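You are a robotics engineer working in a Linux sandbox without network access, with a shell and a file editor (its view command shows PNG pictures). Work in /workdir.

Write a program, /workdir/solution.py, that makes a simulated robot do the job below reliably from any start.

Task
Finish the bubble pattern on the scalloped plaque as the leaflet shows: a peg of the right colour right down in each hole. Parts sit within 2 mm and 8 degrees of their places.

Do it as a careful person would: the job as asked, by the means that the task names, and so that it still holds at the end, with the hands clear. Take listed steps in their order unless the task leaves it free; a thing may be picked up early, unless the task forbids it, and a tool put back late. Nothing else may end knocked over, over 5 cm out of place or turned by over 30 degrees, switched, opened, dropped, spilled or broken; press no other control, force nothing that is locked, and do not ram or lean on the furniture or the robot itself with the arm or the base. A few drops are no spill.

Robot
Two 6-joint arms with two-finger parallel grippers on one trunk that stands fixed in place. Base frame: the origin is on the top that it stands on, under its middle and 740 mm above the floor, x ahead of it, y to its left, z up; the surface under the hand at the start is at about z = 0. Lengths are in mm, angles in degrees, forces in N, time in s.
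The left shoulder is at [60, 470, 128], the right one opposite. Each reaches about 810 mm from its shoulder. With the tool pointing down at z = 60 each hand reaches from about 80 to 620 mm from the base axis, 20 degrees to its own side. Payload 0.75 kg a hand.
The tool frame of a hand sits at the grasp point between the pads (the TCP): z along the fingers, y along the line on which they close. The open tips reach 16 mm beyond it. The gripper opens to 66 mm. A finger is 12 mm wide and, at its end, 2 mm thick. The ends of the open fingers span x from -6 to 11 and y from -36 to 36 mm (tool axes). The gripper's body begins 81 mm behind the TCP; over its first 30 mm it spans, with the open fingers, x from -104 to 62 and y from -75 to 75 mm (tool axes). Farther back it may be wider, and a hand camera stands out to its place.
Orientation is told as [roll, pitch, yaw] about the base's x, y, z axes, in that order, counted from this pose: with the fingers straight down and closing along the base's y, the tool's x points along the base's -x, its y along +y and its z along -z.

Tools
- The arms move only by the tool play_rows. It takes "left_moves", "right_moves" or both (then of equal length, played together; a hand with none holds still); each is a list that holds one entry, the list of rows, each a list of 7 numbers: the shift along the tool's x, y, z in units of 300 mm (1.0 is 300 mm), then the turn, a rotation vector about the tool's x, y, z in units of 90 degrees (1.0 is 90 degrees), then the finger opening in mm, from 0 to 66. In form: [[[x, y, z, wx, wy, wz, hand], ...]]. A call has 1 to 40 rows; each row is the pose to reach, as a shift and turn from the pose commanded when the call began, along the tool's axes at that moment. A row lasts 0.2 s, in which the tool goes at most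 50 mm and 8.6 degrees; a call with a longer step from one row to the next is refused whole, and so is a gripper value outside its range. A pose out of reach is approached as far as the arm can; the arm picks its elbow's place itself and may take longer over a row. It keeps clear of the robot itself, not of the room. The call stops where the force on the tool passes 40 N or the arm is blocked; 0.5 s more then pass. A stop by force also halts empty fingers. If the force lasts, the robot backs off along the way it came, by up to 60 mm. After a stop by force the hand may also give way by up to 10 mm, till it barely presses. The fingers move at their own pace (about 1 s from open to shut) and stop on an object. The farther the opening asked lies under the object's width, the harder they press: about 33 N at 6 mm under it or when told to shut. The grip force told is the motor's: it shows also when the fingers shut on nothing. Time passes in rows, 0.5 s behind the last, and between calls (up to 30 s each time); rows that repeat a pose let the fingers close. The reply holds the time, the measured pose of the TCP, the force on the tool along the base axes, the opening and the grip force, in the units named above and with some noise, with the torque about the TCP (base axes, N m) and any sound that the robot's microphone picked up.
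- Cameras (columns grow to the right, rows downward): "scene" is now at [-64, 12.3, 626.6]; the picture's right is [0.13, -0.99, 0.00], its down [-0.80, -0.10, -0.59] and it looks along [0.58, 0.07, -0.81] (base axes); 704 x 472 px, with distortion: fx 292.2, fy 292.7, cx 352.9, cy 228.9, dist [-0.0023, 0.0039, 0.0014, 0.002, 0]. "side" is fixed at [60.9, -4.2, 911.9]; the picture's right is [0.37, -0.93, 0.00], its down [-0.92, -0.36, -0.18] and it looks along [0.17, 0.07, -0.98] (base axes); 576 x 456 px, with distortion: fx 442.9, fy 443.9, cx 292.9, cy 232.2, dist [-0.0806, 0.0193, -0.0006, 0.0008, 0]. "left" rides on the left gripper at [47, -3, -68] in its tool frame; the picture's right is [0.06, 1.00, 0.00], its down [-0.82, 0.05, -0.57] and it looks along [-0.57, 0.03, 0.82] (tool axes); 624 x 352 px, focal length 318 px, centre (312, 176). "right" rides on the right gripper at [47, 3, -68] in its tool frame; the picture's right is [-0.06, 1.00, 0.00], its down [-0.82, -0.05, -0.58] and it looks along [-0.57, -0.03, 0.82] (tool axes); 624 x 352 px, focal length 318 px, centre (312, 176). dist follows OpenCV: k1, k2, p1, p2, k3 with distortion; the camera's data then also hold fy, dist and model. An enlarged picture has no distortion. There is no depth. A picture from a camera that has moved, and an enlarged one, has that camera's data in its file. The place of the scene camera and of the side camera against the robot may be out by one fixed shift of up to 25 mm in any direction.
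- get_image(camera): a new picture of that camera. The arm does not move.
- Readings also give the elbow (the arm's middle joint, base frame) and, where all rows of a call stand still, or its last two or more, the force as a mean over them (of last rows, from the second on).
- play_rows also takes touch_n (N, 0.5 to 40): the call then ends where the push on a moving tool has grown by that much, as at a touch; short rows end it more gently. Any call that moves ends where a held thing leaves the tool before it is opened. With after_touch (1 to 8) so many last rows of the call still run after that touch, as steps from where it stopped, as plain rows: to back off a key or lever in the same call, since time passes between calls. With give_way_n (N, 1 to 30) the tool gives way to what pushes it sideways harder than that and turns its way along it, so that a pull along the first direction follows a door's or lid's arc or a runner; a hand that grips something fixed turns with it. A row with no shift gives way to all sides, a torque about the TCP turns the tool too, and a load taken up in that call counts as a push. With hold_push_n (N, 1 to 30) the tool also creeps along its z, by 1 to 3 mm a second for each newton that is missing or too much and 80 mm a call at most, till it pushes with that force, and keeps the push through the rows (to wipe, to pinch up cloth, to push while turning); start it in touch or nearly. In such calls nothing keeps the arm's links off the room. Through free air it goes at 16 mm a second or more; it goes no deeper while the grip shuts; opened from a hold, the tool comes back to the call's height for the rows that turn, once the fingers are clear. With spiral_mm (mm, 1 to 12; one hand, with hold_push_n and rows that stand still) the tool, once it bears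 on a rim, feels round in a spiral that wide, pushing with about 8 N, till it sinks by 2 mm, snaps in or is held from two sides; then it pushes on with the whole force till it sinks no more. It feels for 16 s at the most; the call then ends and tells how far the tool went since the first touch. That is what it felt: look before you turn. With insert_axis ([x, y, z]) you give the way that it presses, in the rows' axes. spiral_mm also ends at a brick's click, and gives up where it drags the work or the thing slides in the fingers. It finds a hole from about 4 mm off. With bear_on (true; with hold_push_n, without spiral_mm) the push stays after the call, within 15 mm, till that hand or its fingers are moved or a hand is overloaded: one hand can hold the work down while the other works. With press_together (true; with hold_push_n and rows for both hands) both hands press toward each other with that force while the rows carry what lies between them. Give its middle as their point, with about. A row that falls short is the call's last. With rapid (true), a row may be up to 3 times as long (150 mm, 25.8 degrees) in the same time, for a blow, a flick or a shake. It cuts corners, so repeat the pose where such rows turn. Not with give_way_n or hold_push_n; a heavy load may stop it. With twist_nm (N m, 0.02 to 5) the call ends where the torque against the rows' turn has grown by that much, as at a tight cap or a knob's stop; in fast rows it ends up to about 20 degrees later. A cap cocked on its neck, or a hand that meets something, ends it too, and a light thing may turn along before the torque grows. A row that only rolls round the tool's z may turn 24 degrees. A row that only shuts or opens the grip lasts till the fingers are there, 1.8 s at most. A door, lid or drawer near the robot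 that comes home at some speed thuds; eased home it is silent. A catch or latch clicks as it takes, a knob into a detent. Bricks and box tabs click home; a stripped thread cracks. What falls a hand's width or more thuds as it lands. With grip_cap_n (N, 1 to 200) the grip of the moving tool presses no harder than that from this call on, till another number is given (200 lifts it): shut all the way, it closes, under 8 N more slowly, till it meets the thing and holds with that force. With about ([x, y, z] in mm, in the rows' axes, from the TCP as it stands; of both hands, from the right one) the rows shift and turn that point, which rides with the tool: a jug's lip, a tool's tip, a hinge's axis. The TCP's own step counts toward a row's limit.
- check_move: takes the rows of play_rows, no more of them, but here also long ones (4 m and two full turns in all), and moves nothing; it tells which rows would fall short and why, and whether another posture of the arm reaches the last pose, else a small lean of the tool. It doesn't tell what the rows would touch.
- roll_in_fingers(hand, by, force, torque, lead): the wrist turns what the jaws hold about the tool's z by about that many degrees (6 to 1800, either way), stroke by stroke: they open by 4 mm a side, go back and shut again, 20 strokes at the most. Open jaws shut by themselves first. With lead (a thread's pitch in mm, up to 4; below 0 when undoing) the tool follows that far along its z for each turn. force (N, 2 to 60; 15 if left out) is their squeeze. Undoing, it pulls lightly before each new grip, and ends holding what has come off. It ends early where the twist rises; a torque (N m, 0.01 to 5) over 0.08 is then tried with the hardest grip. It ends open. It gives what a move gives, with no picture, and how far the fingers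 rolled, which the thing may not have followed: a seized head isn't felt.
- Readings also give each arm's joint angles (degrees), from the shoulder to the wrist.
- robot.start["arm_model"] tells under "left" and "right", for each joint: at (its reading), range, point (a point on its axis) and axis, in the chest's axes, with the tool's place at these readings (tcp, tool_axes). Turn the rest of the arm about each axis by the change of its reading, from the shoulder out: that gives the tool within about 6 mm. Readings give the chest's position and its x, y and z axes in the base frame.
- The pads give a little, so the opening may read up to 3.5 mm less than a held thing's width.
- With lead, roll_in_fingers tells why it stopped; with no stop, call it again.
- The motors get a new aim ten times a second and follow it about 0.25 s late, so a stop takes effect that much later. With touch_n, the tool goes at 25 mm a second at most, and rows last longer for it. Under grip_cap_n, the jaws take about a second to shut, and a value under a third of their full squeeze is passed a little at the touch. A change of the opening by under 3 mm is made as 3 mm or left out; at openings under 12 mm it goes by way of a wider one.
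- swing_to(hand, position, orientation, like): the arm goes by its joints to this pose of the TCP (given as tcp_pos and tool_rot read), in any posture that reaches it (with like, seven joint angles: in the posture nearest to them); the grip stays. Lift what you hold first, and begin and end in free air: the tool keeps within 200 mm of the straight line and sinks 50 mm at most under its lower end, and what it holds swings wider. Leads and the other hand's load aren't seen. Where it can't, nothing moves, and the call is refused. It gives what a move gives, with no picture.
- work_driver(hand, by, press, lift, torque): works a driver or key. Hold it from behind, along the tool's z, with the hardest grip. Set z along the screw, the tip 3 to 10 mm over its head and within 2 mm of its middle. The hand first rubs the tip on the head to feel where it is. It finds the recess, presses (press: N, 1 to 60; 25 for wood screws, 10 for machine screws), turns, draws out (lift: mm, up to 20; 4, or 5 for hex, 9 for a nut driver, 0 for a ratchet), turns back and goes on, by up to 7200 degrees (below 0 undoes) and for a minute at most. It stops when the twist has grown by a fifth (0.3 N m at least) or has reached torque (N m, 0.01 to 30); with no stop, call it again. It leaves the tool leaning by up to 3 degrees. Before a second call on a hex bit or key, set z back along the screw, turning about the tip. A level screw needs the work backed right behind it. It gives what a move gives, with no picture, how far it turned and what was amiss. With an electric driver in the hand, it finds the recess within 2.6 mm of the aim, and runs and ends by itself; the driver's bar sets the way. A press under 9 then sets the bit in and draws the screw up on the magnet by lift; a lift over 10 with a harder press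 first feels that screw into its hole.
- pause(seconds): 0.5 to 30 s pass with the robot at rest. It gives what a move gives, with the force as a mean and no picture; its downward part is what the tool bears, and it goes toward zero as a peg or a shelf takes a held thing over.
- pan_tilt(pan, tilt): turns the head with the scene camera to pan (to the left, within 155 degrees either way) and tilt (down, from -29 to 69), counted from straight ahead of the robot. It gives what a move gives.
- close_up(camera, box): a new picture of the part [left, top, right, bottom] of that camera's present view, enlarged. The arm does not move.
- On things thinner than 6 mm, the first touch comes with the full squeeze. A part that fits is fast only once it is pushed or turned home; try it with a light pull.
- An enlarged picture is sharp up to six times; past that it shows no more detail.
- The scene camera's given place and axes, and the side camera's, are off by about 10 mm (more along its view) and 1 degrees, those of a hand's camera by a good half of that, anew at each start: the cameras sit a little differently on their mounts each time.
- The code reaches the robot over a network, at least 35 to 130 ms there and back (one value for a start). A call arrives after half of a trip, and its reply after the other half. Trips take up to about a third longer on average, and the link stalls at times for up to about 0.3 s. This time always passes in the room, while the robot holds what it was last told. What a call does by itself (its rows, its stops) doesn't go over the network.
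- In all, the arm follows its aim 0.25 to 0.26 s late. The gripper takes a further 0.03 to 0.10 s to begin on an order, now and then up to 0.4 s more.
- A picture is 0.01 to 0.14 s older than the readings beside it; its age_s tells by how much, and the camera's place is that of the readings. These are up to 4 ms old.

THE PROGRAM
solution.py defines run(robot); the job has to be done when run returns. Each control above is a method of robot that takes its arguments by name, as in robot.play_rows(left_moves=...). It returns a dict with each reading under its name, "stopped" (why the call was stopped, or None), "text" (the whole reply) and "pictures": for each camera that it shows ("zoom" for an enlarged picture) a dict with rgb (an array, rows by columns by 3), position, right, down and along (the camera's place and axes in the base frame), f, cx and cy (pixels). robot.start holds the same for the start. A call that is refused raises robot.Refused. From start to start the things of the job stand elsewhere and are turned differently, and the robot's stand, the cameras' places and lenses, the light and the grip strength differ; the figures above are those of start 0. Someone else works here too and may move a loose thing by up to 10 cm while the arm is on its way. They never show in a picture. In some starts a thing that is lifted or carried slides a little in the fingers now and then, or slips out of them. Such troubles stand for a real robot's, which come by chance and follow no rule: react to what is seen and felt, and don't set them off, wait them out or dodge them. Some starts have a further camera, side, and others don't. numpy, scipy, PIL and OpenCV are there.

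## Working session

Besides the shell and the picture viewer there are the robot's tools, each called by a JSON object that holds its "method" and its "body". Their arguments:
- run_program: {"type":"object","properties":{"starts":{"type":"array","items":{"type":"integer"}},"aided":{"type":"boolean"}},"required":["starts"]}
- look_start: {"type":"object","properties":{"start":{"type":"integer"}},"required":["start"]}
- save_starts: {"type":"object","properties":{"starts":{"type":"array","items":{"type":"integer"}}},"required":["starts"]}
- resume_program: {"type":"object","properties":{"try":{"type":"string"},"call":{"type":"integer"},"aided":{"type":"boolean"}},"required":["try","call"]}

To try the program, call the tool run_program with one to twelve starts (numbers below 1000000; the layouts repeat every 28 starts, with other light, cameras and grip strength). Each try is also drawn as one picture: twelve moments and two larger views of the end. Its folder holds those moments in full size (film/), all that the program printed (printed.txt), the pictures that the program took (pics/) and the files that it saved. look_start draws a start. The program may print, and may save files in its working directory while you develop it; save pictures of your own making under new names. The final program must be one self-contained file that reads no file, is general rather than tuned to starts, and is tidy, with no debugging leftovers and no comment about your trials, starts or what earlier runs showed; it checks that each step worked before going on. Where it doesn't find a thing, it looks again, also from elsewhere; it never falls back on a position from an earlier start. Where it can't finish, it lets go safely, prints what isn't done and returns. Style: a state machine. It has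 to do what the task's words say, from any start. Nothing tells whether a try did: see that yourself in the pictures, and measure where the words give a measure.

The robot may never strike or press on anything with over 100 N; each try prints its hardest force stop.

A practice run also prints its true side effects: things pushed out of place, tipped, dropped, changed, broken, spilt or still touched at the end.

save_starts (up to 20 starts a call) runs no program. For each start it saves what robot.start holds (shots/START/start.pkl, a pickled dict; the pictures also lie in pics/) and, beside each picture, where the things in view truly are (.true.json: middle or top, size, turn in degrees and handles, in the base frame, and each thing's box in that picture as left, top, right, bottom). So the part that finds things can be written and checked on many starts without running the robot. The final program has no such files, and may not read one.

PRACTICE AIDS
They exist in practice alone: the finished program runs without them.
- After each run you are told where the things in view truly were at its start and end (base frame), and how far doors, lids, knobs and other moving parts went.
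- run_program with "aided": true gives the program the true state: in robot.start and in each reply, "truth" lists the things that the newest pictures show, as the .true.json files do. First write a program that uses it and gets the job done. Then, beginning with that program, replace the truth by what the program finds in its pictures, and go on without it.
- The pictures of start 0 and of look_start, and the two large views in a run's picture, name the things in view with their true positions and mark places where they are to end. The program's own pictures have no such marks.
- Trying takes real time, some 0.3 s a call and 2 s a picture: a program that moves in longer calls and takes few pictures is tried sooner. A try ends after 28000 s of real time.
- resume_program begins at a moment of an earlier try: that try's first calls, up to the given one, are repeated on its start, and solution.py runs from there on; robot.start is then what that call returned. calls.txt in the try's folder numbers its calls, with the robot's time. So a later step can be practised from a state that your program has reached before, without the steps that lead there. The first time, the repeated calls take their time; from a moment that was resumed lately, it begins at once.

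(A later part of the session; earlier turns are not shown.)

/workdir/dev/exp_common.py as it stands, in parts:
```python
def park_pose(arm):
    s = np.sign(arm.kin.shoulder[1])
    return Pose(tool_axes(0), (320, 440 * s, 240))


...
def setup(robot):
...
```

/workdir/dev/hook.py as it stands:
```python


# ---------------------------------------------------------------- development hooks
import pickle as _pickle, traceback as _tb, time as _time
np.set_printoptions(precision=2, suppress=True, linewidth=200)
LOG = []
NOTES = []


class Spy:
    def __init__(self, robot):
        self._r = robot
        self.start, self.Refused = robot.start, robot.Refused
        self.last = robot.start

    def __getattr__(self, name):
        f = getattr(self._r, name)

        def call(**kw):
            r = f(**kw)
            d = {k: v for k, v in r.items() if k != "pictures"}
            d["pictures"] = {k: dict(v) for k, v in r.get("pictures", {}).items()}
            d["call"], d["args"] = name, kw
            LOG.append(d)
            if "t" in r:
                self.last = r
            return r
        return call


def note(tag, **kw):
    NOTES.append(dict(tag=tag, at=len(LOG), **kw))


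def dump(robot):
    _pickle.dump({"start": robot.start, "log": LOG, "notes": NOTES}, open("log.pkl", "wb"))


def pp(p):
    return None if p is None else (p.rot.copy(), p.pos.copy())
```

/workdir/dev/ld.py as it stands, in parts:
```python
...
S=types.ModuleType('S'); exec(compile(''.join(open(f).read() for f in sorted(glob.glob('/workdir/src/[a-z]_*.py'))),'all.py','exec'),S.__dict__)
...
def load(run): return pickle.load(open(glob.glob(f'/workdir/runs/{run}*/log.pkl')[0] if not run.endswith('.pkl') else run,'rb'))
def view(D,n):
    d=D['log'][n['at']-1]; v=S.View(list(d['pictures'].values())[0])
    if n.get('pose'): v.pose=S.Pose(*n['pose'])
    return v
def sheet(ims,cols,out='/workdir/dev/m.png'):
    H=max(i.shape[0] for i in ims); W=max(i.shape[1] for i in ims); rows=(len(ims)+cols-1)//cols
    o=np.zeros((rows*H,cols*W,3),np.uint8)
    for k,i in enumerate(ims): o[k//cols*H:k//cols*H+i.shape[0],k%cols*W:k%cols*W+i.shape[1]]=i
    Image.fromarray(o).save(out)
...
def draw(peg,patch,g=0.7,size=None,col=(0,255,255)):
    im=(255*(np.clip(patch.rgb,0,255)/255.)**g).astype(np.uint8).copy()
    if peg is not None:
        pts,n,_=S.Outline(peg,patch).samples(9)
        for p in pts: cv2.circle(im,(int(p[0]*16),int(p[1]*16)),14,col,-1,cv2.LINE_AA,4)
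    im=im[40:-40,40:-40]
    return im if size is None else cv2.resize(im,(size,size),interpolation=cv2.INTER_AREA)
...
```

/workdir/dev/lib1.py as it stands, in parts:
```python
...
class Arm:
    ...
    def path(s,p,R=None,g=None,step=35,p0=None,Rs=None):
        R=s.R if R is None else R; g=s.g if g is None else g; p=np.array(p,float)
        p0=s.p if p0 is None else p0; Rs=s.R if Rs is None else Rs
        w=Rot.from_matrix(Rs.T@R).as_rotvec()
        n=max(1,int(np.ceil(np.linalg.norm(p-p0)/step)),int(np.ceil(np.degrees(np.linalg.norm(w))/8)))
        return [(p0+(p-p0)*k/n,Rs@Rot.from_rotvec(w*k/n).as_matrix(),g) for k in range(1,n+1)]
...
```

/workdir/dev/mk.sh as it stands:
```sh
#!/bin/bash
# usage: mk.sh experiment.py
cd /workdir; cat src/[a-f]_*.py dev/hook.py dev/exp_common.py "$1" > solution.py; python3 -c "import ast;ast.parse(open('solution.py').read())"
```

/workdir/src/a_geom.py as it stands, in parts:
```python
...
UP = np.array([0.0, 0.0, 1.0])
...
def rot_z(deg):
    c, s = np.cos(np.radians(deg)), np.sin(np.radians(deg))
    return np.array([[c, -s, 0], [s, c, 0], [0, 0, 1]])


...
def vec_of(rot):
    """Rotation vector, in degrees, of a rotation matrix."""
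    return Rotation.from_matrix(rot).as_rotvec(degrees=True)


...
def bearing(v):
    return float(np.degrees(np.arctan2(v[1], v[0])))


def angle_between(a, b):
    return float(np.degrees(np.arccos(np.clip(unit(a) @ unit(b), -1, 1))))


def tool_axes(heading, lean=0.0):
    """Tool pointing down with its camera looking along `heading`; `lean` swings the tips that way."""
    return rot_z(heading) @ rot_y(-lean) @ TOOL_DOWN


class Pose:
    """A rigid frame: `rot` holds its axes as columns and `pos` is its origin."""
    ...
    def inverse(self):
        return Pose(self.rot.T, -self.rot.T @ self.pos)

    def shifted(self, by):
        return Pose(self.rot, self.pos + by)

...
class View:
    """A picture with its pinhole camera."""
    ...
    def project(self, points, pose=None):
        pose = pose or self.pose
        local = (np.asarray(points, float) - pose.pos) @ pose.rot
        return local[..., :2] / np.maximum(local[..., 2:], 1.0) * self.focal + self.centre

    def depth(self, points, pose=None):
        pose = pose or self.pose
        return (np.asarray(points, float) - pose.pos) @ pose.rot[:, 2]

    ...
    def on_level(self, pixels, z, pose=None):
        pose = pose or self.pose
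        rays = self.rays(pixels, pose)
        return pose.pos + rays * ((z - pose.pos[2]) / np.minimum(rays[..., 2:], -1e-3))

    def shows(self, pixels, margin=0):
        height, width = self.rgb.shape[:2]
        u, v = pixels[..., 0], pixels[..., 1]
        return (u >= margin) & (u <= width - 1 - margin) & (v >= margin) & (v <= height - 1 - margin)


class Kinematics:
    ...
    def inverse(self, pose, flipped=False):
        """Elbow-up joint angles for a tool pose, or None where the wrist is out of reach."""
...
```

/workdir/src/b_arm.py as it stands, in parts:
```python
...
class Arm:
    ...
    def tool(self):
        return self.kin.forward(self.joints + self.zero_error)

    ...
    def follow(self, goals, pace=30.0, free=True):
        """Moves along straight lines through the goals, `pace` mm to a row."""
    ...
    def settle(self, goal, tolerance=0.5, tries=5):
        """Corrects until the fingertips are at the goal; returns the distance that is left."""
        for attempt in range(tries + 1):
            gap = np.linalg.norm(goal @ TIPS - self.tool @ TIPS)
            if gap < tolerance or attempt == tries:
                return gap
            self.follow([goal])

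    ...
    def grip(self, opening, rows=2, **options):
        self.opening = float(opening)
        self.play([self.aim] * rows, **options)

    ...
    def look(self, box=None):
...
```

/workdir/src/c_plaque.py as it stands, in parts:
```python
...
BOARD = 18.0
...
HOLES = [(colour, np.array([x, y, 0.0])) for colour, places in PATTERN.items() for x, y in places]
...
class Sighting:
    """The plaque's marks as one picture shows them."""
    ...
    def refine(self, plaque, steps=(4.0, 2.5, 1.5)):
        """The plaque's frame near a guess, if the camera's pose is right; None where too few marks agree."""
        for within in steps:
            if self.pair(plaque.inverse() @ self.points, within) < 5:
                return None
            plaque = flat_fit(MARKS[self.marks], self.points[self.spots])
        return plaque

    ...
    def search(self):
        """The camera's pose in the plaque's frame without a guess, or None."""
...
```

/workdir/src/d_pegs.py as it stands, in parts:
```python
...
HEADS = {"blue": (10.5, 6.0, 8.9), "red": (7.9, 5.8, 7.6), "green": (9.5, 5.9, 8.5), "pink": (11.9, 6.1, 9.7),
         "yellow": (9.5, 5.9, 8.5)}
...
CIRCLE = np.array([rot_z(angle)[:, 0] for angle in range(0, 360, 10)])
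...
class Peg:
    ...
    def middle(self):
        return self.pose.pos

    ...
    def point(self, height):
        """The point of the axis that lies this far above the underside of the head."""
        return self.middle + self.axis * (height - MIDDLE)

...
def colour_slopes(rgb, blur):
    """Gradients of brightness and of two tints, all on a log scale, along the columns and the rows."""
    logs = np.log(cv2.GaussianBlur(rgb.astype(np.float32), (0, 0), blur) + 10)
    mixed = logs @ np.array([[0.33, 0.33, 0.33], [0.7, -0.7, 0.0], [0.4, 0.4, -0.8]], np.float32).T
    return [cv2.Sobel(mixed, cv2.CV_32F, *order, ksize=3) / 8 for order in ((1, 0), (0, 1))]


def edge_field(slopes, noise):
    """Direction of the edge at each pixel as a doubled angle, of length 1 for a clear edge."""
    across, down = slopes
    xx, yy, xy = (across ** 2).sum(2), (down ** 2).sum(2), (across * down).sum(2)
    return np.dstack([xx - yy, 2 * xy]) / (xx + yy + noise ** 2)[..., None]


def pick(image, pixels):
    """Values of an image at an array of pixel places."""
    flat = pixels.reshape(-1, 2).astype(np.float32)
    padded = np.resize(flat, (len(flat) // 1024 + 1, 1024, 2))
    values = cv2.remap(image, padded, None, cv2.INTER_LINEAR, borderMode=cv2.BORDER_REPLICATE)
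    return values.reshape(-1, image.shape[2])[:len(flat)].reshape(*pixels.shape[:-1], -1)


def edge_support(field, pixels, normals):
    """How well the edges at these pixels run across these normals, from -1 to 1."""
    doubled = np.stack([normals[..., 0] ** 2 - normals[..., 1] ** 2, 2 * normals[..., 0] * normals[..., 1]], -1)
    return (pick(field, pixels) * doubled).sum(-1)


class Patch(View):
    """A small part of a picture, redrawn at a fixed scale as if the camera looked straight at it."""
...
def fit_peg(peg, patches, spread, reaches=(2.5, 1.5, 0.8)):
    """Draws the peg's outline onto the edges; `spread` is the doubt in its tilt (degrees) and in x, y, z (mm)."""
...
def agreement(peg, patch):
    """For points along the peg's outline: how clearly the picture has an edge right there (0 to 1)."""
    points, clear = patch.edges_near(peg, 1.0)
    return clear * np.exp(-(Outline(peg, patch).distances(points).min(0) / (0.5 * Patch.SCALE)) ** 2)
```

View /workdir/dev/m.png

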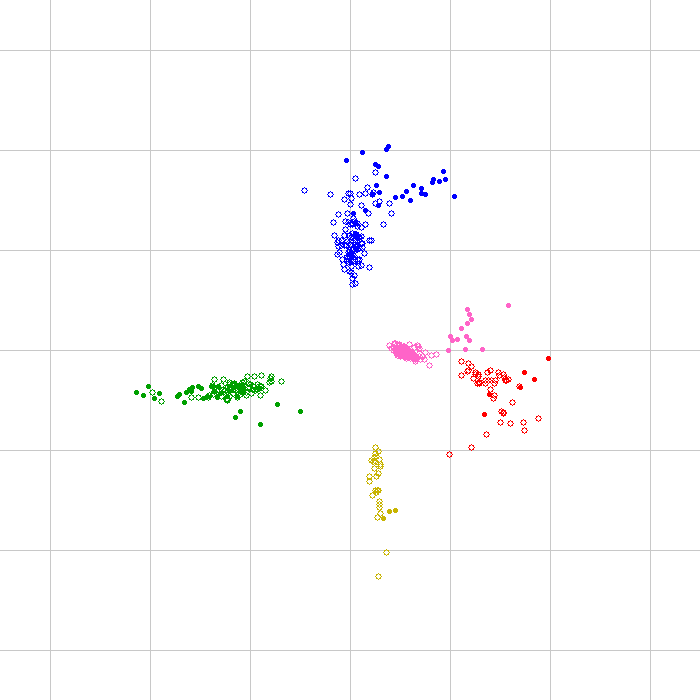

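```bash
cd /workdir; cat >> src/d_pegs.py <<'EOF'


def has_tint(rgb, colour):
    """Whether pixel values may be those of a peg of this colour, in light or in shadow."""
    red, green, blue = np.moveaxis(np.log(np.asarray(rgb, float) + 10), -1, 0)
    warm, cool = red - green, blue - green
    return {"blue": (cool > 0.5) & (cool > warm + 0.15),
            "green": (warm < -0.2) & (cool < 0.2),
            "yellow": (cool < -0.8) & (warm < 0.75),
            "red": (warm > 1.0) & (cool < 0.4 * (warm - 1.0)),
            "pink": (warm > 0.3) & (warm < 1.9) & (cool > -0.3) & (cool < 0.7 * warm)}[colour]


def level_grid(low, high, z, step=1.5):
    xs, ys = np.arange(low[0], high[0], step), np.arange(low[1], high[1], step)
    return np.stack(np.broadcast_arrays(xs[:, None], ys, float(z)), -1).reshape(-1, 3)


def find_heads(view, colours, places, least=0.42):
    """Round heads of the given colours among the places, as (score, colour, place), the clearest first."""
    places = places[view.shows(view.project(places), 6) & (view.depth(places) > 40)]
    if not len(places):
        return []
    scale = view.focal[0] / np.median(view.depth(places))
    field = edge_field(colour_slopes(view.rgb, max(1.0, 0.55 * scale)), 0.04 / scale)
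    smooth = cv2.GaussianBlur(view.rgb.astype(np.float32), (0, 0), 0.8 * scale)
    sight = places - view.pose.pos
    first = np.cross(view.pose.rot[:, 1], sight)
    spokes = np.stack([first, np.cross(sight, first)], 1)
    spokes /= np.linalg.norm(spokes, axis=2, keepdims=True)
    centres = view.project(places)
    spokes = view.project(places[:, None] + spokes) - centres[:, None]
    inner = pick(smooth, centres[:, None] + 4.0 * CIRCLE[::6, :2] @ spokes)
    found = []
    for colour in colours:
        tinted = np.nonzero(has_tint(inner, colour).sum(1) >= 4)[0]
        if not len(tinted):
            continue
        rim = CIRCLE[::2, :2] @ spokes[tinted]
        normals = rim / np.linalg.norm(rim, axis=2, keepdims=True)
        scores = np.max([edge_support(field, centres[tinted, None] + rim * HEADS[colour][0] * size, normals).mean(1)
                         for size in (0.92, 1.04)], axis=0)
        found += [(score, colour, place) for score, place in zip(scores[scores > least], places[tinted][scores > least])]
    return apart(found)


def apart(heads):
    """The clearest of the heads that are not on top of a clearer one."""
    kept = []
    for head in sorted(heads, key=lambda item: -item[0]):
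        if all(np.linalg.norm(head[2] - other[2]) > 13 for other in kept):
            kept.append(head)
    return kept
EOF
cat > dev/b6.py <<'EOF'
import sys,time; sys.path.insert(0,'/workdir/dev')
from ld import *
COL=['blue','red','green','pink','yellow']
for r in sys.argv[1:]:
    D=load(r); T=[n for n in D['notes'] if n['tag']=='truth'][0]['T']; pegs=[t for t in T if 'peg' in t['name']]
    pl=[t for t in T if 'scall' in t['name']][0]
    H=[];t0=time.time()
    tiles=[view(D,n) for n in D['notes'] if n['tag']=='tile']
    z=[d for d in D['log'] if d['call']=='close_up'][0]; s=S.Sighting(S.View(z['pictures']['zoom']),31); cam=s.search()
    cal=[n for n in D['notes'] if n['tag']=='calib'][0]; P=S.Pose(*cal['plaque']); P.pos[:2]=pl['centre'][:2]
    fix=(P@cam)@s.view.told.inverse()
    print('fix',S.vec_of(fix.rot),fix@s.view.told.pos-s.view.told.pos)
    for v in tiles:
        v.pose=fix@v.told; H+=S.find_heads(v,COL,S.level_grid((-120,-480),(520,480),18),0.3)
    H=S.apart(H); out=[]
    for sc,c,p in H:
        d=[np.linalg.norm(np.array(t['centre'][:2])-p[:2]) if colour(t)==c else 999 for t in pegs]
        out.append(f"{c[0]}{sc:.2f}"+(f"({min(d):.0f})" if min(d)<25 else f"FALSE{p[:2].round()}"))
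    print(r,len(pegs),round(time.time()-t0,1),' '.join(out))
    for n in D['notes']:
        if n['tag']=='view1':
            v=view(D,n); c=np.array(n['truth']['centre']); t0=time.time()
            H=S.find_heads(v,[colour(n['truth'])],S.level_grid(c[:2]-120,c[:2]+120,18),0.3)
            print('   ',colour(n['truth']),round(time.time()-t0,2),[(round(float(s),2),int(np.linalg.norm(p[:2]-c[:2]))) for s,_,p in H][:5])
EOF
python3 dev/b6.py 011_start29 011_start31 011_start41 011_start49 011_start55
```

```text
fix [0.36 0.57 0.27] [17.12 -5.37  5.29]
011_start29 14 2.5 b0.97(5) g0.96(7) b0.96(2) g0.96(7) y0.94FALSE[258. 172.] r0.94(3) r0.93(5) r0.93(6) g0.92(7) p0.91(5) y0.90(7) r0.89(8) b0.89(1) p0.87(5) p0.71(2) p0.52FALSE[-24. -34.] p0.47FALSE[10. -6.] p0.39FALSE[424. 456.] y0.38FALSE[ 226. -284.] p0.38FALSE[-38. -54.] p0.38FALSE[ 116. -448.] r0.37FALSE[120. 470.] p0.37FALSE[ 86. 422.] p0.37FALSE[  44. -135.] p0.35FALSE[ 30. -26.] y0.35FALSE[ 394. -272.] p0.34FALSE[111. 446.] p0.33FALSE[ 70. 436.] y0.33FALSE[364. 244.] y0.33FALSE[398. 207.] p0.33FALSE[ 44. -57.] y0.32FALSE[ 396. -246.] p0.32FALSE[   9. -147.] p0.32FALSE[  84. -417.] y0.31FALSE[236. 228.] p0.31FALSE[-20.  -4.] p0.31FALSE[ 90. 448.] p0.31FALSE[ 33. 417.] p0.30FALSE[ 50. -86.]
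    pink 0.11 [(0.8, 4), (0.71, 46), (0.5, 99), (0.47, 107), (0.41, 69)]
    pink 0.11 [(0.83, 3), (0.82, 45), (0.52, 108), (0.45, 27), (0.44, 120)]
    red 0.05 [(0.84, 104), (0.79, 2), (0.52, 44), (0.31, 123)]
    blue 0.05 [(0.84, 6)]
    pink 0.11 [(0.71, 0), (0.48, 134), (0.46, 69), (0.41, 42), (0.39, 93)]
    yellow 0.06 [(0.75, 1), (0.59, 100), (0.46, 64), (0.4, 22), (0.36, 25)]
fix [0.72 0.95 0.78] [ -3.65 -14.25  -3.1 ]
011_start31 14 2.6 b0.97(3) g0.97(4) b0.96(4) g0.95(9) r0.95(4) b0.95(4) r0.94(7) y0.94FALSE[174. 178.] r0.93(2) g0.93(8) y0.93(7) r0.91(7) p0.89(6) p0.88(8) p0.70(4) p0.46FALSE[ 14. -69.] p0.46FALSE[18. -4.] p0.44FALSE[ 32. -26.] p0.41FALSE[-21. -28.] p0.40FALSE[ 428. -478.] p0.38FALSE[  42. -146.] p0.38FALSE[-36. -80.] r0.38FALSE[118. 470.] p0.37FALSE[-24. -60.] p0.37FALSE[ 120. -458.] p0.37FALSE[ 72. -46.] p0.37FALSE[420. -94.] r0.35FALSE[112. 450.] p0.35FALSE[-52. -34.] r0.35FALSE[ 130. -470.] y0.34FALSE[ 324. -240.] p0.34FALSE[ 76. 420.] p0.33FALSE[100. -82.] p0.33FALSE[  74. -138.] p0.33FALSE[411. -66.] r0.33FALSE[ 98. 434.] p0.33FALSE[  87. -418.] y0.33FALSE[ 324. -270.] p0.32FALSE[ 92. 370.] p0.32FALSE[ 32. 416.] p0.32FALSE[  56. -146.] p0.32FALSE[-40. 435.]
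    blue 0.06 [(0.95, 3), (0.93, 104)]
    pink 0.11 [(0.79, 6), (0.74, 48), (0.49, 95), (0.46, 47), (0.42, 58)]
    blue 0.06 [(0.95, 4)]
    pink 0.1 [(0.62, 82), (0.61, 0), (0.42, 72), (0.37, 94), (0.36, 69)]
    green 0.06 [(0.93, 9)]
    yellow 0.05 [(0.86, 9), (0.48, 75), (0.47, 22), (0.31, 63)]
fix [-0.11 -0.05 -1.47] [17.12 -8.63  1.67]
011_start41 14 2.7 g0.97(4) b0.97(6) g0.96(6) r0.96(4) b0.95(2) b0.95(5) y0.93FALSE[ 282. -174.] r0.93(5) y0.93(5) r0.93(6) r0.90(0) p0.86(4) p0.86(9) p0.83(7) g0.68(3) p0.58FALSE[442. 399.] p0.44FALSE[14.  0.] p0.42FALSE[-27. -57.] p0.41FALSE[396. 460.] p0.41FALSE[118. 462.] p0.38FALSE[-20. 450.] p0.38FALSE[ 81. 418.] p0.38FALSE[414. 429.] p0.38FALSE[  0. -68.] p0.38FALSE[112. 441.] p0.37FALSE[ -26. -210.] p0.37FALSE[  81. -418.] p0.35FALSE[468. 399.] p0.35FALSE[-36. 441.] p0.35FALSE[-58. -94.] r0.34FALSE[ 124. -471.] p0.34FALSE[148. 476.] p0.34FALSE[  12. -106.] p0.33FALSE[-52. -33.] p0.32FALSE[-10. -80.] p0.32FALSE[ -39. -444.] p0.32FALSE[ 114. -456.] p0.32FALSE[  10. -168.] p0.31FALSE[472. 414.] p0.31FALSE[ -80. -394.] p0.31FALSE[  15. -142.] p0.31FALSE[-62. 441.] p0.31FALSE[484.  63.] p0.31FALSE[474. 429.] p0.30FALSE[482.  42.]
    green 0.05 [(0.7, 6)]
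    pink 0.11 [(0.78, 2), (0.72, 48), (0.53, 98), (0.5, 52), (0.47, 70)]
    blue 0.05 [(0.92, 3)]
    blue 0.05 [(0.96, 110), (0.94, 3), (0.35, 123)]
    blue 0.05 [(0.94, 3)]
    red 0.06 [(0.83, 3), (0.41, 67), (0.39, 99), (0.38, 64), (0.38, 96)]
    green 0.05 [(0.9, 7)]
fix [-0.75 -0.38 -1.76] [ 9.98  7.6  -6.53]
011_start49 14 2.7 g0.98(3) r0.97(1) b0.97(5) b0.97(7) b0.96(8) g0.95(8) y0.95FALSE[ 158. -186.] r0.95(3) g0.93(2) r0.91(7) y0.91(6) r0.90(8) p0.89(3) p0.89(9) p0.88(9) r0.46FALSE[483. -32.] g0.45FALSE[462. -10.] y0.44FALSE[  36. -166.] g0.44FALSE[454. -46.] p0.42FALSE[-12. 454.] p0.42FALSE[440.  -4.] p0.42FALSE[16. -3.] p0.42FALSE[-24. 446.] g0.40FALSE[477.  20.] y0.40FALSE[394. 214.] p0.39FALSE[ 30. -20.] p0.38FALSE[453.  22.] y0.38FALSE[258. 327.] p0.37FALSE[423. -33.] y0.36FALSE[344. 308.] r0.36FALSE[128. 472.] y0.36FALSE[  63. -228.] p0.36FALSE[ -39. -114.] p0.36FALSE[ -8. -62.] y0.36FALSE[ 200. -136.] p0.36FALSE[436. -34.] p0.35FALSE[  36. -214.] p0.35FALSE[ 110. -456.] p0.35FALSE[ 142. -424.] p0.33FALSE[  69. -102.] p0.33FALSE[ 84. 418.] p0.33FALSE[122. 460.] p0.32FALSE[-18. -72.] p0.32FALSE[-21. -33.] p0.32FALSE[-42. -39.] p0.32FALSE[ -32. -444.] y0.32FALSE[ 212. -162.] p0.32FALSE[464. 393.] p0.31FALSE[428. 420.] p0.31FALSE[432. 106.] y0.31FALSE[150.  14.] r0.31FALSE[ 122. -472.] y0.31FALSE[  99. -140.] y0.30FALSE[  52. -207.] y0.30FALSE[387. 297.]
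    blue 0.06 [(0.95, 9)]
    red 0.05 [(0.88, 9), (0.3, 114)]
    pink 0.11 [(0.85, 10), (0.82, 56), (0.54, 41), (0.51, 113), (0.44, 59)]
fix [ 0.67 -0.39 -0.03] [19.13 -9.17  2.3 ]
011_start55 14 2.3 g0.98(5) b0.97(5) b0.97(0) g0.96(6) b0.96(6) y0.94FALSE[117. 195.] r0.93(5) r0.93(5) y0.93(6) p0.93(6) r0.92(6) p0.92(5) r0.89(4) g0.76(5) p0.76(1) g0.41FALSE[435.  87.] p0.41FALSE[  96. -375.] g0.41FALSE[436.  48.] p0.40FALSE[-22. -26.] p0.38FALSE[ 70. -39.] g0.38FALSE[452. 120.] p0.38FALSE[  39. -146.] p0.38FALSE[-27. -54.] p0.37FALSE[ 150. -426.] p0.37FALSE[434. 450.] p0.36FALSE[429. 117.] p0.36FALSE[ 98. 375.] p0.35FALSE[417.  86.] p0.34FALSE[ 84. 417.] p0.34FALSE[ 430. -480.] p0.34FALSE[417.  56.] p0.34FALSE[148. 428.] p0.33FALSE[ 130. -412.] p0.32FALSE[ 26. -21.] p0.32FALSE[ 96. 429.] p0.32FALSE[ 21. -62.] p0.31FALSE[  63. -378.] p0.31FALSE[-4. -8.] p0.31FALSE[  72. -135.] p0.30FALSE[  22. -380.] p0.30FALSE[34. -6.] p0.30FALSE[ 33. 374.] p0.30FALSE[ 76. -96.] p0.30FALSE[108. 386.]
    green 0.05 [(0.92, 8)]
    blue 0.05 [(0.93, 4), (0.92, 111)]
    blue 0.05 [(0.94, 5)]
    green 0.05 [(0.75, 3)]
    pink 0.1 [(0.67, 42), (0.52, 90), (0.5, 66), (0.47, 4), (0.45, 121)]
    red 0.05 [(0.9, 8), (0.88, 57)]
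    red 0.05 [(0.9, 6), (0.87, 74)]
```

```bash
cd /workdir; cat >> dev/exp_common.py <<'EOF'


def zoom_at(arm, view, point, span=60):
    u = view.project(point); h = span / 2 * view.focal[0] / view.depth(point); h = max(h, 30); w = h * 624 / 352
    x = float(np.clip(u[0], w, 624 - w)); y = float(np.clip(u[1], h, 352 - h))
    return arm.look([x - w, y - h, x + w, y + h])


GRIP = np.array([3.0, 0, 14.0])


def grip_pose(point, heading, lean=0):
    rot = tool_axes(heading, lean)
    return Pose(rot, point - rot @ GRIP)


def measure(a, colour, c, h):
    f = c * [1, 1, 0]; ahead = rot_z(h)[:, 0]
    a.follow([a.tool.shifted(UP * max(0, 80 - a.tool.pos[2])), Pose(tool_axes(h), f - ahead * 70 + UP * 80)])
    v = a.look()
    H = [x for x in find_heads(v, list(HEADS), level_grid(c[:2] - 30, c[:2] + 30, c[2] + 3)) if x[1] == colour]
    c = H[0][2]
    v1 = zoom_at(a, v, c); P1 = Patch(v1, c)
    peg = fit_peg(Peg.at(colour, c), [P1], (0.01, 5, 5, 0.01), (3, 2, 1))
    a.follow([grip_pose(peg.middle + UP * 24, h)])
    v2 = zoom_at(a, a.look(), peg.middle); P2 = Patch(v2, peg.middle)
    peg = fit_peg(peg, [P1, P2], (0.01, 5, 5, 5))
    print(colour, "middle", peg.middle, "agree", agreement(peg, P1).mean().round(2), agreement(peg, P2).mean().round(2))
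    note("measure", peg=pp(peg.pose), colour=colour)
    return peg, P2


def show(a, tag, goal):
    r = a.robot.last; s = a.side
    e = (a.tool @ GRIP - goal @ GRIP) @ rot_z(bearing(a.tool.pos - a.kin.shoulder))
    print(f"  {tag} t{r['t']} miss(r,t,z) {e} tilt {angle_between(a.tool.rot[:,2], goal.rot[:,2]):.1f} F {r[s + '_wrist_force']} w {a.width} gf {r[s + '_grasp_force']}", r["stopped"] or "", [l for l in r["text"].split("\n") if "sound" in l or "hear" in l] or "")
EOF
cat > dev/e4.py <<'EOF'

def experiment(robot):
    (L, R), plaque = setup(robot)
    T = robot.get_image(camera="scene")["truth"]
    used = set()
    for a, o, colour, hole in [(L, R, "blue", 2), (R, L, "blue", 0), (R, L, "red", 3), (L, R, "pink", 12)]:
        t = [t for t in T if t['name'].startswith(colour) and (t['centre'][1] > 0) == (a is L)][0]
        c = np.array(t['centre'], float); h = bearing(c - a.kin.shoulder)
        a.grip(66)
        peg, P2 = measure(a, colour, c, h)
        level = 10 + MIDDLE if peg.middle[2] < 19 else BOARD + MIDDLE
        peg = fit_peg(Peg.at(colour, P2.on_level(P2.project(peg.middle), level)), [P2], (0.01, 3, 3, 0.01), (1.2, 0.8))
        g = grip_pose(peg.point(4), h)
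        a.opening = 2 * peg.radius + 12
        a.follow([g.shifted(UP * 14)]); show(a, "above", g.shifted(UP * 14))
        a.follow([g.shifted(UP * 6)]); show(a, "above", g.shifted(UP * 6))
        a.follow([g.shifted(UP * 2)]); show(a, "above", g.shifted(UP * 2))
        a.follow([g]); show(a, "at", g)
        a.settle(g, 0.6, 3); show(a, "settled", g)
        before = a.tool.inverse() @ peg.pose
        a.grip(2 * peg.radius - 8, 5); show(a, "shut", g)
        held = a.tool.inverse() @ peg.pose
        print("  held", before.pos, held.pos)
        for dz in (3, 8, 14, 45):
            a.follow([g.shifted(UP * dz)], pace=10); show(a, f"lift{dz}", g.shifted(UP * dz))
        guess = Peg(colour, a.tool @ held)
        v = zoom_at(a, a.look(), guess.middle); note("inhand", pose=pp(v.pose), peg=pp(guess.pose), colour=colour, tool=pp(a.tool))
        seen = fit_peg(guess, [Patch(v, guess.middle)], (0.01, 3, 3, 3))
        print("  in hand", a.tool.inverse() @ seen.middle, agreement(seen, Patch(v, guess.middle)).mean())
        # side look by the other hand
        s = np.sign(a.kin.shoulder[1])
        a.follow([Pose(tool_axes(-90 * s + 60 * s), (230, 60 * s, 110))])
        o.follow([Pose(tool_axes(90 * s, 52), (230, -30 * s, 125))])
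        guess = Peg(colour, a.tool @ held)
        v = zoom_at(o, o.look(), guess.middle, 45); note("side", pose=pp(v.pose), peg=pp(guess.pose), colour=colour, tool=pp(a.tool))
        o.follow([o.tool.shifted([0, -60 * s, 30]), park_pose(o)])
        # insert
        target = plaque @ HOLES[hole][1]; h = bearing(target - a.kin.shoulder)
        def at(dz, target):
            rot = tool_axes(h); return Pose(rot, target + UP * (dz + MIDDLE) - rot @ held.pos)
        a.follow([at(45, target)])
        s_ = Sighting(a.look()); pl = s_.refine(plaque); note("hover", pose=pp(s_.view.pose))
        print("  plaque shift", pl @ HOLES[hole][1] - target, len(s_.marks))
        target = pl @ HOLES[hole][1]
        for dz in (25, 16, 12, 12, 10, 8, 6, 4, 2, 0, -1, -2):
            a.follow([at(dz, target)], free=dz > 10); show(a, f"in{dz}", at(dz, target))
        a.grip(2 * peg.radius + 8, 4); show(a, "open", at(0, target))
        a.follow([at(30, target)], pace=10)
        guess = Peg.at(colour, target + UP * MIDDLE)
        v = zoom_at(a, a.look(), guess.middle); note("placed", pose=pp(v.pose), peg=pp(guess.pose), colour=colour)
        seen = fit_peg(guess, [Patch(v, guess.middle)], (0.01, 3, 3, 3)); print("  placed", seen.middle - guess.middle)
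        a.follow([at(70, target), park_pose(a)])
    print([(t['name'][:4], t['centre'], t['tilt'], t['foot_top_z']) for t in robot.get_image(camera="scene")["truth"] if np.linalg.norm(np.array(t['centre']) - plaque.pos) < 100])
EOF
dev/mk.sh dev/e4.py
```

```text
(no output)
```

{"method": "run_program", "body": {"starts": [5], "aided": true}}

```text
start 5: the program ran to its end; ended at 244 s after 209 calls; force stops 0; side effects: none; picture: runs/013_start5/film.png
truly, at the start (base frame, mm): scalloped plaque middle [218.0, 19.0, 9.0], turned -82.0 degrees; blue bubble peg middle [166.0, 296.0, 20.0], turned -121.0 degrees; blue bubble peg middle [205.0, -295.0, 12.0], turned -174.0 degrees; blue bubble peg middle [218.0, 211.0, 20.0], turned -121.0 degrees; red bubble peg middle [204.0, 273.0, 19.0], turned -121.0 degrees; red bubble peg middle [276.0, -181.0, 19.0], turned -90.0 degrees; red bubble peg middle [256.0, 188.0, 19.0], turned -121.0 degrees; red bubble peg middle [231.0, -227.0, 19.0], turned -90.0 degrees; green bubble peg middle [181.0, 234.0, 20.0], turned -121.0 degrees; green bubble peg middle [188.0, -181.0, 20.0], turned -90.0 degrees; green bubble peg middle [320.0, -181.0, 20.0], turned -90.0 degrees; pink bubble peg middle [280.0, 228.0, 21.0], turned -121.0 degrees; pink bubble peg middle [232.0, -181.0, 21.0], turned -90.0 degrees; pink bubble peg middle [242.0, 250.0, 21.0], turned -121.0 degrees; plaque leaflet middle [471.0, 0.0, 133.0], turned -92.0 degrees; yellow bubble peg middle [275.0, -227.0, 20.0], turned -90.0 degrees
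truly, at the end (base frame, mm): scalloped plaque middle [218.0, 20.0, 9.0], turned -82.0 degrees; blue bubble peg middle [283.0, 54.0, 17.0], turned -123.0 degrees; blue bubble peg middle [284.0, -14.0, 17.0], turned -147.0 degrees; blue bubble peg middle [219.0, 212.0, 20.0], turned -121.0 degrees; red bubble peg middle [206.0, 274.0, 19.0], turned -121.0 degrees; red bubble peg middle [257.0, -23.0, 23.0], turned -35.0 degrees; red bubble peg middle [257.0, 189.0, 19.0], turned -121.0 degrees; red bubble peg middle [231.0, -227.0, 19.0], turned -90.0 degrees; green bubble peg middle [182.0, 234.0, 20.0], turned -121.0 degrees; green bubble peg middle [188.0, -181.0, 20.0], turned -90.0 degrees; green bubble peg middle [320.0, -181.0, 20.0], turned -90.0 degrees; pink bubble peg middle [162.0, 64.0, 18.0], turned -151.0 degrees; pink bubble peg middle [232.0, -181.0, 21.0], turned -90.0 degrees; pink bubble peg middle [243.0, 251.0, 21.0], turned -121.0 degrees; yellow bubble peg middle [275.0, -227.0, 20.0], turned -90.0 degrees; drop holder middle [212.0, 243.0, 9.0], turned -121.0 degrees
 0.57
  above t204.8 miss(r,t,z) [0.19 1.18 0.42] tilt 0.0 F [1.0, -0.9, 3.4] w 36.0 gf 0.0  
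  above t205.7 miss(r,t,z) [ 0.39 -0.7   0.29] tilt 0.2 F [1.5, -0.3, 3.6] w 36.0 gf 0.1  
  above t206.5 miss(r,t,z) [-0.26 -1.14  0.23] tilt 0.3 F [-0.7, -0.2, 3.4] w 36.0 gf 0.1  
  at t207.4 miss(r,t,z) [-0.14  0.17  0.12] tilt 0.1 F [-0.5, -1.6, 2.9] w 36.0 gf 0.1  
  settled t207.4 miss(r,t,z) [-0.14  0.17  0.12] tilt 0.1 F [-0.5, -1.6, 2.9] w 36.0 gf 0.1  
  shut t209.2 miss(r,t,z) [-0.43  0.36 -1.12] tilt 0.1 F [0.7, -1.8, 2.5] w 22.5 gf 27.5  
  held [ 2.86 -0.18 13.12] [ 2.57 -0.37 11.88]
  lift3 t210.1 miss(r,t,z) [-0.52  0.59  1.33] tilt 0.3 F [1.1, 0.4, -6.2] w 22.5 gf 27.5  
  lift8 t210.9 miss(r,t,z) [0.41 0.31 0.18] tilt 0.2 F [0.1, 0.2, -5.3] w 22.5 gf 28.2  
  lift14 t211.7 miss(r,t,z) [-0.35 -0.06  0.23] tilt 0.3 F [-0.9, -0.6, -4.9] w 22.5 gf 28.2  
  lift45 t213.2 miss(r,t,z) [ 0.03  0.76 -0.4 ] tilt 0.1 F [0.8, 1.0, -5.5] w 22.5 gf 27.7  
  in hand [ 3.25  0.28 11.13] 0.7657713799744071
  plaque shift [-0.16  0.28  0.  ] 23
  in25 t227.5 miss(r,t,z) [ 0.33 -1.4  -0.17] tilt 0.2 F [0.3, -0.9, 3.7] w 22.5 gf 27.8  
  in16 t228.3 miss(r,t,z) [-0.24  0.07  0.12] tilt 0.1 F [-0.8, -1.1, 3.4] w 22.5 gf 27.4  
  in12 t229.2 miss(r,t,z) [-0.98  1.59 -1.16] tilt 0.6 F [0.8, 1.7, 2.2] w 22.5 gf 27.1  
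  in12 t230.0 miss(r,t,z) [ 0.64 -0.07  1.14] tilt 0.3 F [3.7, -9.8, -2.1] w 22.5 gf 27.8  
  in10 t230.8 miss(r,t,z) [-0.35 -0.84  0.9 ] tilt 0.3 F [0.4, -1.1, 2.6] w 22.5 gf 27.6  
  in8 t231.7 miss(r,t,z) [ 2.51 -0.21  1.71] tilt 0.4 F [-2.9, 8.9, 0.2] w 22.5 gf 27.2  
  in6 t232.5 miss(r,t,z) [ 0.93 -0.06  1.17] tilt 0.3 F [0.7, -3.9, 5.7] w 22.5 gf 27.2  
  in4 t233.3 miss(r,t,z) [ 1.11 -0.23  0.62] tilt 0.5 F [1.2, -1.3, 4.1] w 22.5 gf 27.3  
  in2 t234.2 miss(r,t,z) [ 0.88 -0.38  1.33] tilt 0.4 F [0.3, -1.4, 3.5] w 22.5 gf 27.4  
  in0 t235.0 miss(r,t,z) [ 1.1  -0.59  0.97] tilt 0.5 F [1.1, -1.2, 2.8] w 22.5 gf 27.2  
  in-1 t235.8 miss(r,t,z) [ 1.07 -0.58  1.59] tilt 0.5 F [0.8, -3.4, 3.3] w 22.5 gf 28.0  
  in-2 t236.6 miss(r,t,z) [ 1.12 -0.5   2.3 ] tilt 0.5 F [0.9, -4.6, 3.9] w 22.5 gf 27.8  
  open t238.3 miss(r,t,z) [-1.07 -0.54 -1.37] tilt 0.2 F [0.7, -1.3, 5.5] w 32.6 gf 0.0  
  placed [-0.2   1.16  2.69]
[('scal', [218.0, 20.0, 9.0], 0, [0.0, 18.0]), ('blue', [283.0, 54.0, 17.0], 0, [5.0, 29.0]), ('blue', [284.0, -14.0, 17.0], 0, [5.0, 29.0]), ('red ', [257.0, -23.0, 23.0], 90, [12.0, 34.0]), ('pink', [162.0, 64.0, 18.0], 0, [5.0, 30.0])]
```

```bash
cd /workdir; grep -v "above" runs/013_start5/printed.txt | cut -c1-130 | head -90; python3 - <<'EOF'
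import sys; sys.path.insert(0,'/workdir/dev')
from ld import *
D=load('013_start5'); ims=[]
for tag in ('inhand','side','placed'):
  for n in D['notes']:
    if n['tag']==tag:
        v=view(D,n); peg=S.Peg(n['colour'],S.Pose(*n['peg'])); ims.append(draw(peg,S.Patch(v,peg.middle),size=310))
sheet(ims,4)
EOF
```

```text
plaque from scene [228.76  30.86  18.  ] 6.699234675200745 35
skip right 0 -22
plaque [214.55  20.57  18.  ] 6.875576416089937 rms 0.2811443648307167
left [ 1.99  0.57 -0.33 -4.18 -0.33 -1.3 ] [  0.5    0.23   0.4   -2.69   0.05 -12.71] [ 0.21  0.76 -0.02 -0.14  0.1   0.03] [0.23
right [ 0.98 -0.22 -0.04 -1.55 -0.18  0.01] [-0.17 -0.2  -0.19  3.52  1.12 -3.07] [0.31 0.78 0.02 0.06 0.09 0.07] [0.24 0.8  0.67 
blue middle [168.05 296.82  23.59] agree 0.77 0.54
  at t63.7 miss(r,t,z) [-0.01  0.4   0.38] tilt 0.2 F [-0.3, -1.6, 3.7] w 32.9 gf 0.0  
  settled t63.7 miss(r,t,z) [-0.01  0.4   0.38] tilt 0.2 F [-0.3, -1.6, 3.7] w 32.9 gf 0.0  
  shut t65.5 miss(r,t,z) [-0.17  0.06 -0.23] tilt 0.1 F [-1.0, -0.5, 3.0] w 19.4 gf 28.0  
  held [ 2.99 -0.39 13.38] [ 2.83 -0.06 12.77]
  lift3 t66.3 miss(r,t,z) [0.32 0.68 2.34] tilt 0.3 F [0.8, 1.8, -7.2] w 19.4 gf 28.6  
  lift8 t67.4 miss(r,t,z) [ 1.16 -0.62  1.72] tilt 0.3 F [1.0, -0.9, -4.5] w 19.4 gf 27.7  
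  lift14 t68.2 miss(r,t,z) [-0.23  0.62 -0.38] tilt 0.3 F [-1.0, -0.2, -5.2] w 19.4 gf 27.9  
  lift45 t69.7 miss(r,t,z) [-0.33 -0.02 -1.03] tilt 0.1 F [1.0, 0.0, -4.8] w 19.4 gf 28.0  
  in hand [ 3.24  0.27 11.91] 0.7766849250957238
  plaque shift [-0.47 -0.47  0.  ] 13
  in25 t84.2 miss(r,t,z) [-1.11  0.49  0.88] tilt 0.0 F [0.5, -1.3, 3.0] w 19.3 gf 27.9  
  in16 t85.0 miss(r,t,z) [-0.28  0.3  -0.11] tilt 0.0 F [0.5, -0.6, 2.6] w 19.3 gf 28.0  
  in12 t85.8 miss(r,t,z) [-0.05  0.22 -0.46] tilt 0.0 F [0.0, -0.5, 3.5] w 19.3 gf 27.9  
  in12 t86.7 miss(r,t,z) [-0.53  0.18 -0.79] tilt 0.3 F [-5.6, 9.9, -0.8] w 19.3 gf 27.5  
  in10 t87.6 miss(r,t,z) [ 0.42  0.24 -0.69] tilt 0.2 F [2.0, -0.9, 2.0] w 19.3 gf 28.2  
  in8 t88.4 miss(r,t,z) [-0.48  0.51 -0.47] tilt 0.2 F [-0.9, 2.6, 2.5] w 19.3 gf 28.1  
  in6 t89.2 miss(r,t,z) [ 0.66  0.33 -0.36] tilt 0.3 F [1.4, -2.6, 4.0] w 19.3 gf 28.3  
  in4 t90.1 miss(r,t,z) [0.84 0.25 1.3 ] tilt 0.3 F [-4.9, 9.2, 2.3] w 19.3 gf 28.8  
  in2 t91.0 miss(r,t,z) [1.01 0.21 1.79] tilt 0.4 F [2.2, -1.5, 4.0] w 19.3 gf 27.8  
  in0 t91.8 miss(r,t,z) [0.97 0.06 1.06] tilt 0.3 F [-0.9, -1.8, 3.5] w 19.3 gf 28.1  
  in-1 t92.7 miss(r,t,z) [ 0.9  -0.15  1.57] tilt 0.3 F [0.3, -1.3, 3.5] w 19.3 gf 28.5  
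  in-2 t93.5 miss(r,t,z) [0.83 0.13 0.84] tilt 0.3 F [-1.1, -1.3, 3.3] w 19.3 gf 28.4  
  open t95.1 miss(r,t,z) [ 0.22  0.66 -2.07] tilt 0.2 F [-0.8, 1.5, 2.1] w 29.3 gf 0.0  
  placed [ 0.42  0.04 -0.  ]
blue middle [ 206.81 -292.53   14.83] agree 0.75 0.62
  at t109.6 miss(r,t,z) [0.33 0.18 0.15] tilt 0.1 F [-1.4, 0.8, 3.6] w 32.9 gf 0.1  
  settled t109.6 miss(r,t,z) [0.33 0.18 0.15] tilt 0.1 F [-1.4, 0.8, 3.6] w 32.9 gf 0.1  
  shut t111.6 miss(r,t,z) [-0.12  0.1  -0.75] tilt 0.3 F [-1.0, 2.1, 4.7] w 19.6 gf 27.8  
  held [ 3.33 -0.18 13.15] [ 2.88 -0.09 12.25]
  lift3 t112.7 miss(r,t,z) [ 2.49 -1.19  5.37] tilt 0.8 F [-0.3, -1.3, -5.7] w 19.6 gf 27.6  
  lift8 t113.5 miss(r,t,z) [-0.39  0.39 -2.4 ] tilt 0.5 F [-3.1, -4.2, -0.3] w 19.6 gf 27.9  
  lift14 t114.3 miss(r,t,z) [0.73 0.01 1.38] tilt 0.2 F [0.5, -1.3, -5.7] w 19.6 gf 27.7  
  lift45 t115.6 miss(r,t,z) [-0.49  0.07  0.11] tilt 0.1 F [0.8, -1.5, -4.3] w 19.6 gf 28.3  
  in hand [ 4.44  0.13 10.37] 0.7247422028040675
  plaque shift [-0.    1.11  0.  ] 13
  in25 t129.9 miss(r,t,z) [-0.71  0.22  1.58] tilt 0.0 F [0.9, 1.5, 3.3] w 19.4 gf 27.7  
  in16 t130.7 miss(r,t,z) [-0.38  0.15 -0.42] tilt 0.2 F [2.6, 1.6, 2.3] w 19.4 gf 28.2  
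  in12 t131.6 miss(r,t,z) [-1.52  0.61 -2.63] tilt 0.5 F [-3.1, -4.4, 2.0] w 19.4 gf 27.8  
  in12 t132.4 miss(r,t,z) [1.33 0.84 0.33] tilt 0.1 F [0.3, 0.1, -3.9] w 19.4 gf 28.0  
  in10 t133.2 miss(r,t,z) [1.16 0.87 1.84] tilt 0.2 F [6.9, 12.6, -0.9] w 19.4 gf 27.8  
  in8 t134.1 miss(r,t,z) [0.94 0.99 2.11] tilt 0.3 F [-0.9, -2.2, 1.6] w 19.4 gf 27.6  
  in6 t135.0 miss(r,t,z) [0.28 0.95 1.86] tilt 0.1 F [-1.1, -0.9, 2.4] w 19.4 gf 27.2  
  in4 t135.8 miss(r,t,z) [0.05 0.56 3.51] tilt 0.1 F [-2.5, -4.8, 4.4] w 19.4 gf 28.2  
  in2 t136.6 miss(r,t,z) [ 1.15 -0.14  3.23] tilt 0.2 F [1.1, 2.3, 3.6] w 19.4 gf 27.7  
  in0 t137.5 miss(r,t,z) [ 0.92 -0.32  3.45] tilt 0.3 F [0.7, 2.7, 4.0] w 19.4 gf 27.6  
  in-1 t138.3 miss(r,t,z) [ 1.01 -0.36  3.22] tilt 0.3 F [0.7, 3.6, 3.1] w 19.4 gf 27.9  
  in-2 t139.1 miss(r,t,z) [ 1.04 -0.35  2.53] tilt 0.2 F [-2.4, -3.4, 2.8] w 19.4 gf 28.0  
  open t141.2 miss(r,t,z) [1.02 0.03 0.42] tilt 0.2 F [-0.2, 1.2, 1.5] w 29.5 gf 0.1  
  placed [-0.22 -0.63  1.4 ]
red middle [ 276.91 -177.69   22.07] agree 0.69 0.46
  at t158.1 miss(r,t,z) [-0.34 -0.61 -0.12] tilt 0.1 F [-0.7, -1.7, 4.5] w 27.5 gf 0.1  
  settled t160.5 miss(r,t,z) [-0.39 -0.62 -0.07] tilt 0.1 F [-0.4, -2.1, 4.7] w 27.5 gf 0.0  
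  shut t162.4 miss(r,t,z) [-0.01 -0.5  -0.12] tilt 0.0 F [1.5, 1.7, 7.2] w 15.1 gf 22.9  
  held [ 2.62  0.62 12.93] [ 2.99  0.5  12.88]
  lift3 t163.2 miss(r,t,z) [ 0.15 -0.52 -0.48] tilt 0.2 F [-0.5, -0.7, -4.5] w 15.1 gf 23.0  
  lift8 t164.0 miss(r,t,z) [ 0.62 -1.26 -0.32] tilt 0.3 F [-0.1, -1.0, -5.0] w 15.1 gf 22.5  
  lift14 t164.9 miss(r,t,z) [-0.03 -0.17  0.5 ] tilt 0.1 F [-0.2, 0.4, -5.6] w 15.1 gf 23.0  
  lift45 t166.3 miss(r,t,z) [-0.75 -0.15  1.42] tilt 0.1 F [0.8, 0.1, -5.9] w 15.1 gf 23.3  
  in hand [ 4.88  0.02 10.14] 0.6602252949713313
  plaque shift [0.3  0.41 0.  ] 11
  in25 t180.2 miss(r,t,z) [-1.37  0.14  0.05] tilt 0.1 F [0.5, 1.3, 2.7] w 15.1 gf 22.8  
  in16 t181.0 miss(r,t,z) [ 0.51 -0.18 -1.  ] tilt 0.1 F [0.1, 1.5, 3.8] w 15.1 gf 22.6  
  in12 t181.9 miss(r,t,z) [0.89 0.07 0.47] tilt 0.0 F [0.2, 1.6, 4.4] w 15.1 gf 23.2  
  in12 t182.7 miss(r,t,z) [ 0.16  0.66 -1.71] tilt 0.2 F [3.9, 11.7, -2.1] w 15.1 gf 23.1  
  in10 t183.5 miss(r,t,z) [ 0.   -0.42  0.46] tilt 0.0 F [2.1, 6.5, -1.9] w 15.1 gf 23.2  
  in8 t184.4 miss(r,t,z) [-0.15 -1.05  1.19] tilt 0.2 F [0.6, 0.9, 3.5] w 15.1 gf 22.3  
  in6 t185.2 miss(r,t,z) [-0.66 -0.24  0.56] tilt 0.2 F [0.9, -0.2, 4.0] w 15.1 gf 23.1  
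  in4 t186.1 miss(r,t,z) [-0.43 -0.16  2.37] tilt 0.1 F [0.3, -0.9, 5.9] w 15.1 gf 22.2  
  in2 t186.9 miss(r,t,z) [-0.15  0.89  3.9 ] tilt 0.1 F [-0.5, -0.9, 5.7] w 14.9 gf 21.9  
  in0 t187.7 miss(r,t,z) [0.54 0.92 5.56] tilt 0.3 F [1.0, 5.4, 10.8] w 14.8 gf 21.7  
  in-1 t188.5 miss(r,t,z) [0.91 0.83 6.38] tilt 0.3 F [-0.1, 0.7, 10.3] w 14.8 gf 21.5  
  in-2 t189.4 miss(r,t,z) [1.58 0.9  7.15] tilt 0.6 F [0.0, 3.1, 12.4] w 14.8 gf 21.3  
  open t191.8 miss(r,t,z) [2.37 1.16 5.05] tilt 0.8 F [0.1, 2.6, 0.4] w 23.8 gf 0.1  
  placed [0.73 0.92 1.04]
pink middle [280.24 227.77  24.49] agree 0.64 0.57
  at t207.4 miss(r,t,z) [-0.14  0.17  0.12] tilt 0.1 F [-0.5, -1.6, 2.9] w 36.0 gf 0.1  
  settled t207.4 miss(r,t,z) [-0.14  0.17  0.12] tilt 0.1 F [-0.5, -1.6, 2.9] w 36.0 gf 0.1  
  shut t209.2 miss(r,t,z) [-0.43  0.36 -1.12] tilt 0.1 F [0.7, -1.8, 2.5] w 22.5 gf 27.5  
  held [ 2.86 -0.18 13.12] [ 2.57 -0.37 11.88]
  lift3 t210.1 miss(r,t,z) [-0.52  0.59  1.33] tilt 0.3 F [1.1, 0.4, -6.2] w 22.5 gf 27.5  
  lift8 t210.9 miss(r,t,z) [0.41 0.31 0.18] tilt 0.2 F [0.1, 0.2, -5.3] w 22.5 gf 28.2  
  lift14 t211.7 miss(r,t,z) [-0.35 -0.06  0.23] tilt 0.3 F [-0.9, -0.6, -4.9] w 22.5 gf 28.2  
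  lift45 t213.2 miss(r,t,z) [ 0.03  0.76 -0.4 ] tilt 0.1 F [0.8, 1.0, -5.5] w 22.5 gf 27.7  
  in hand [ 3.25  0.28 11.13] 0.7657713799744071
```

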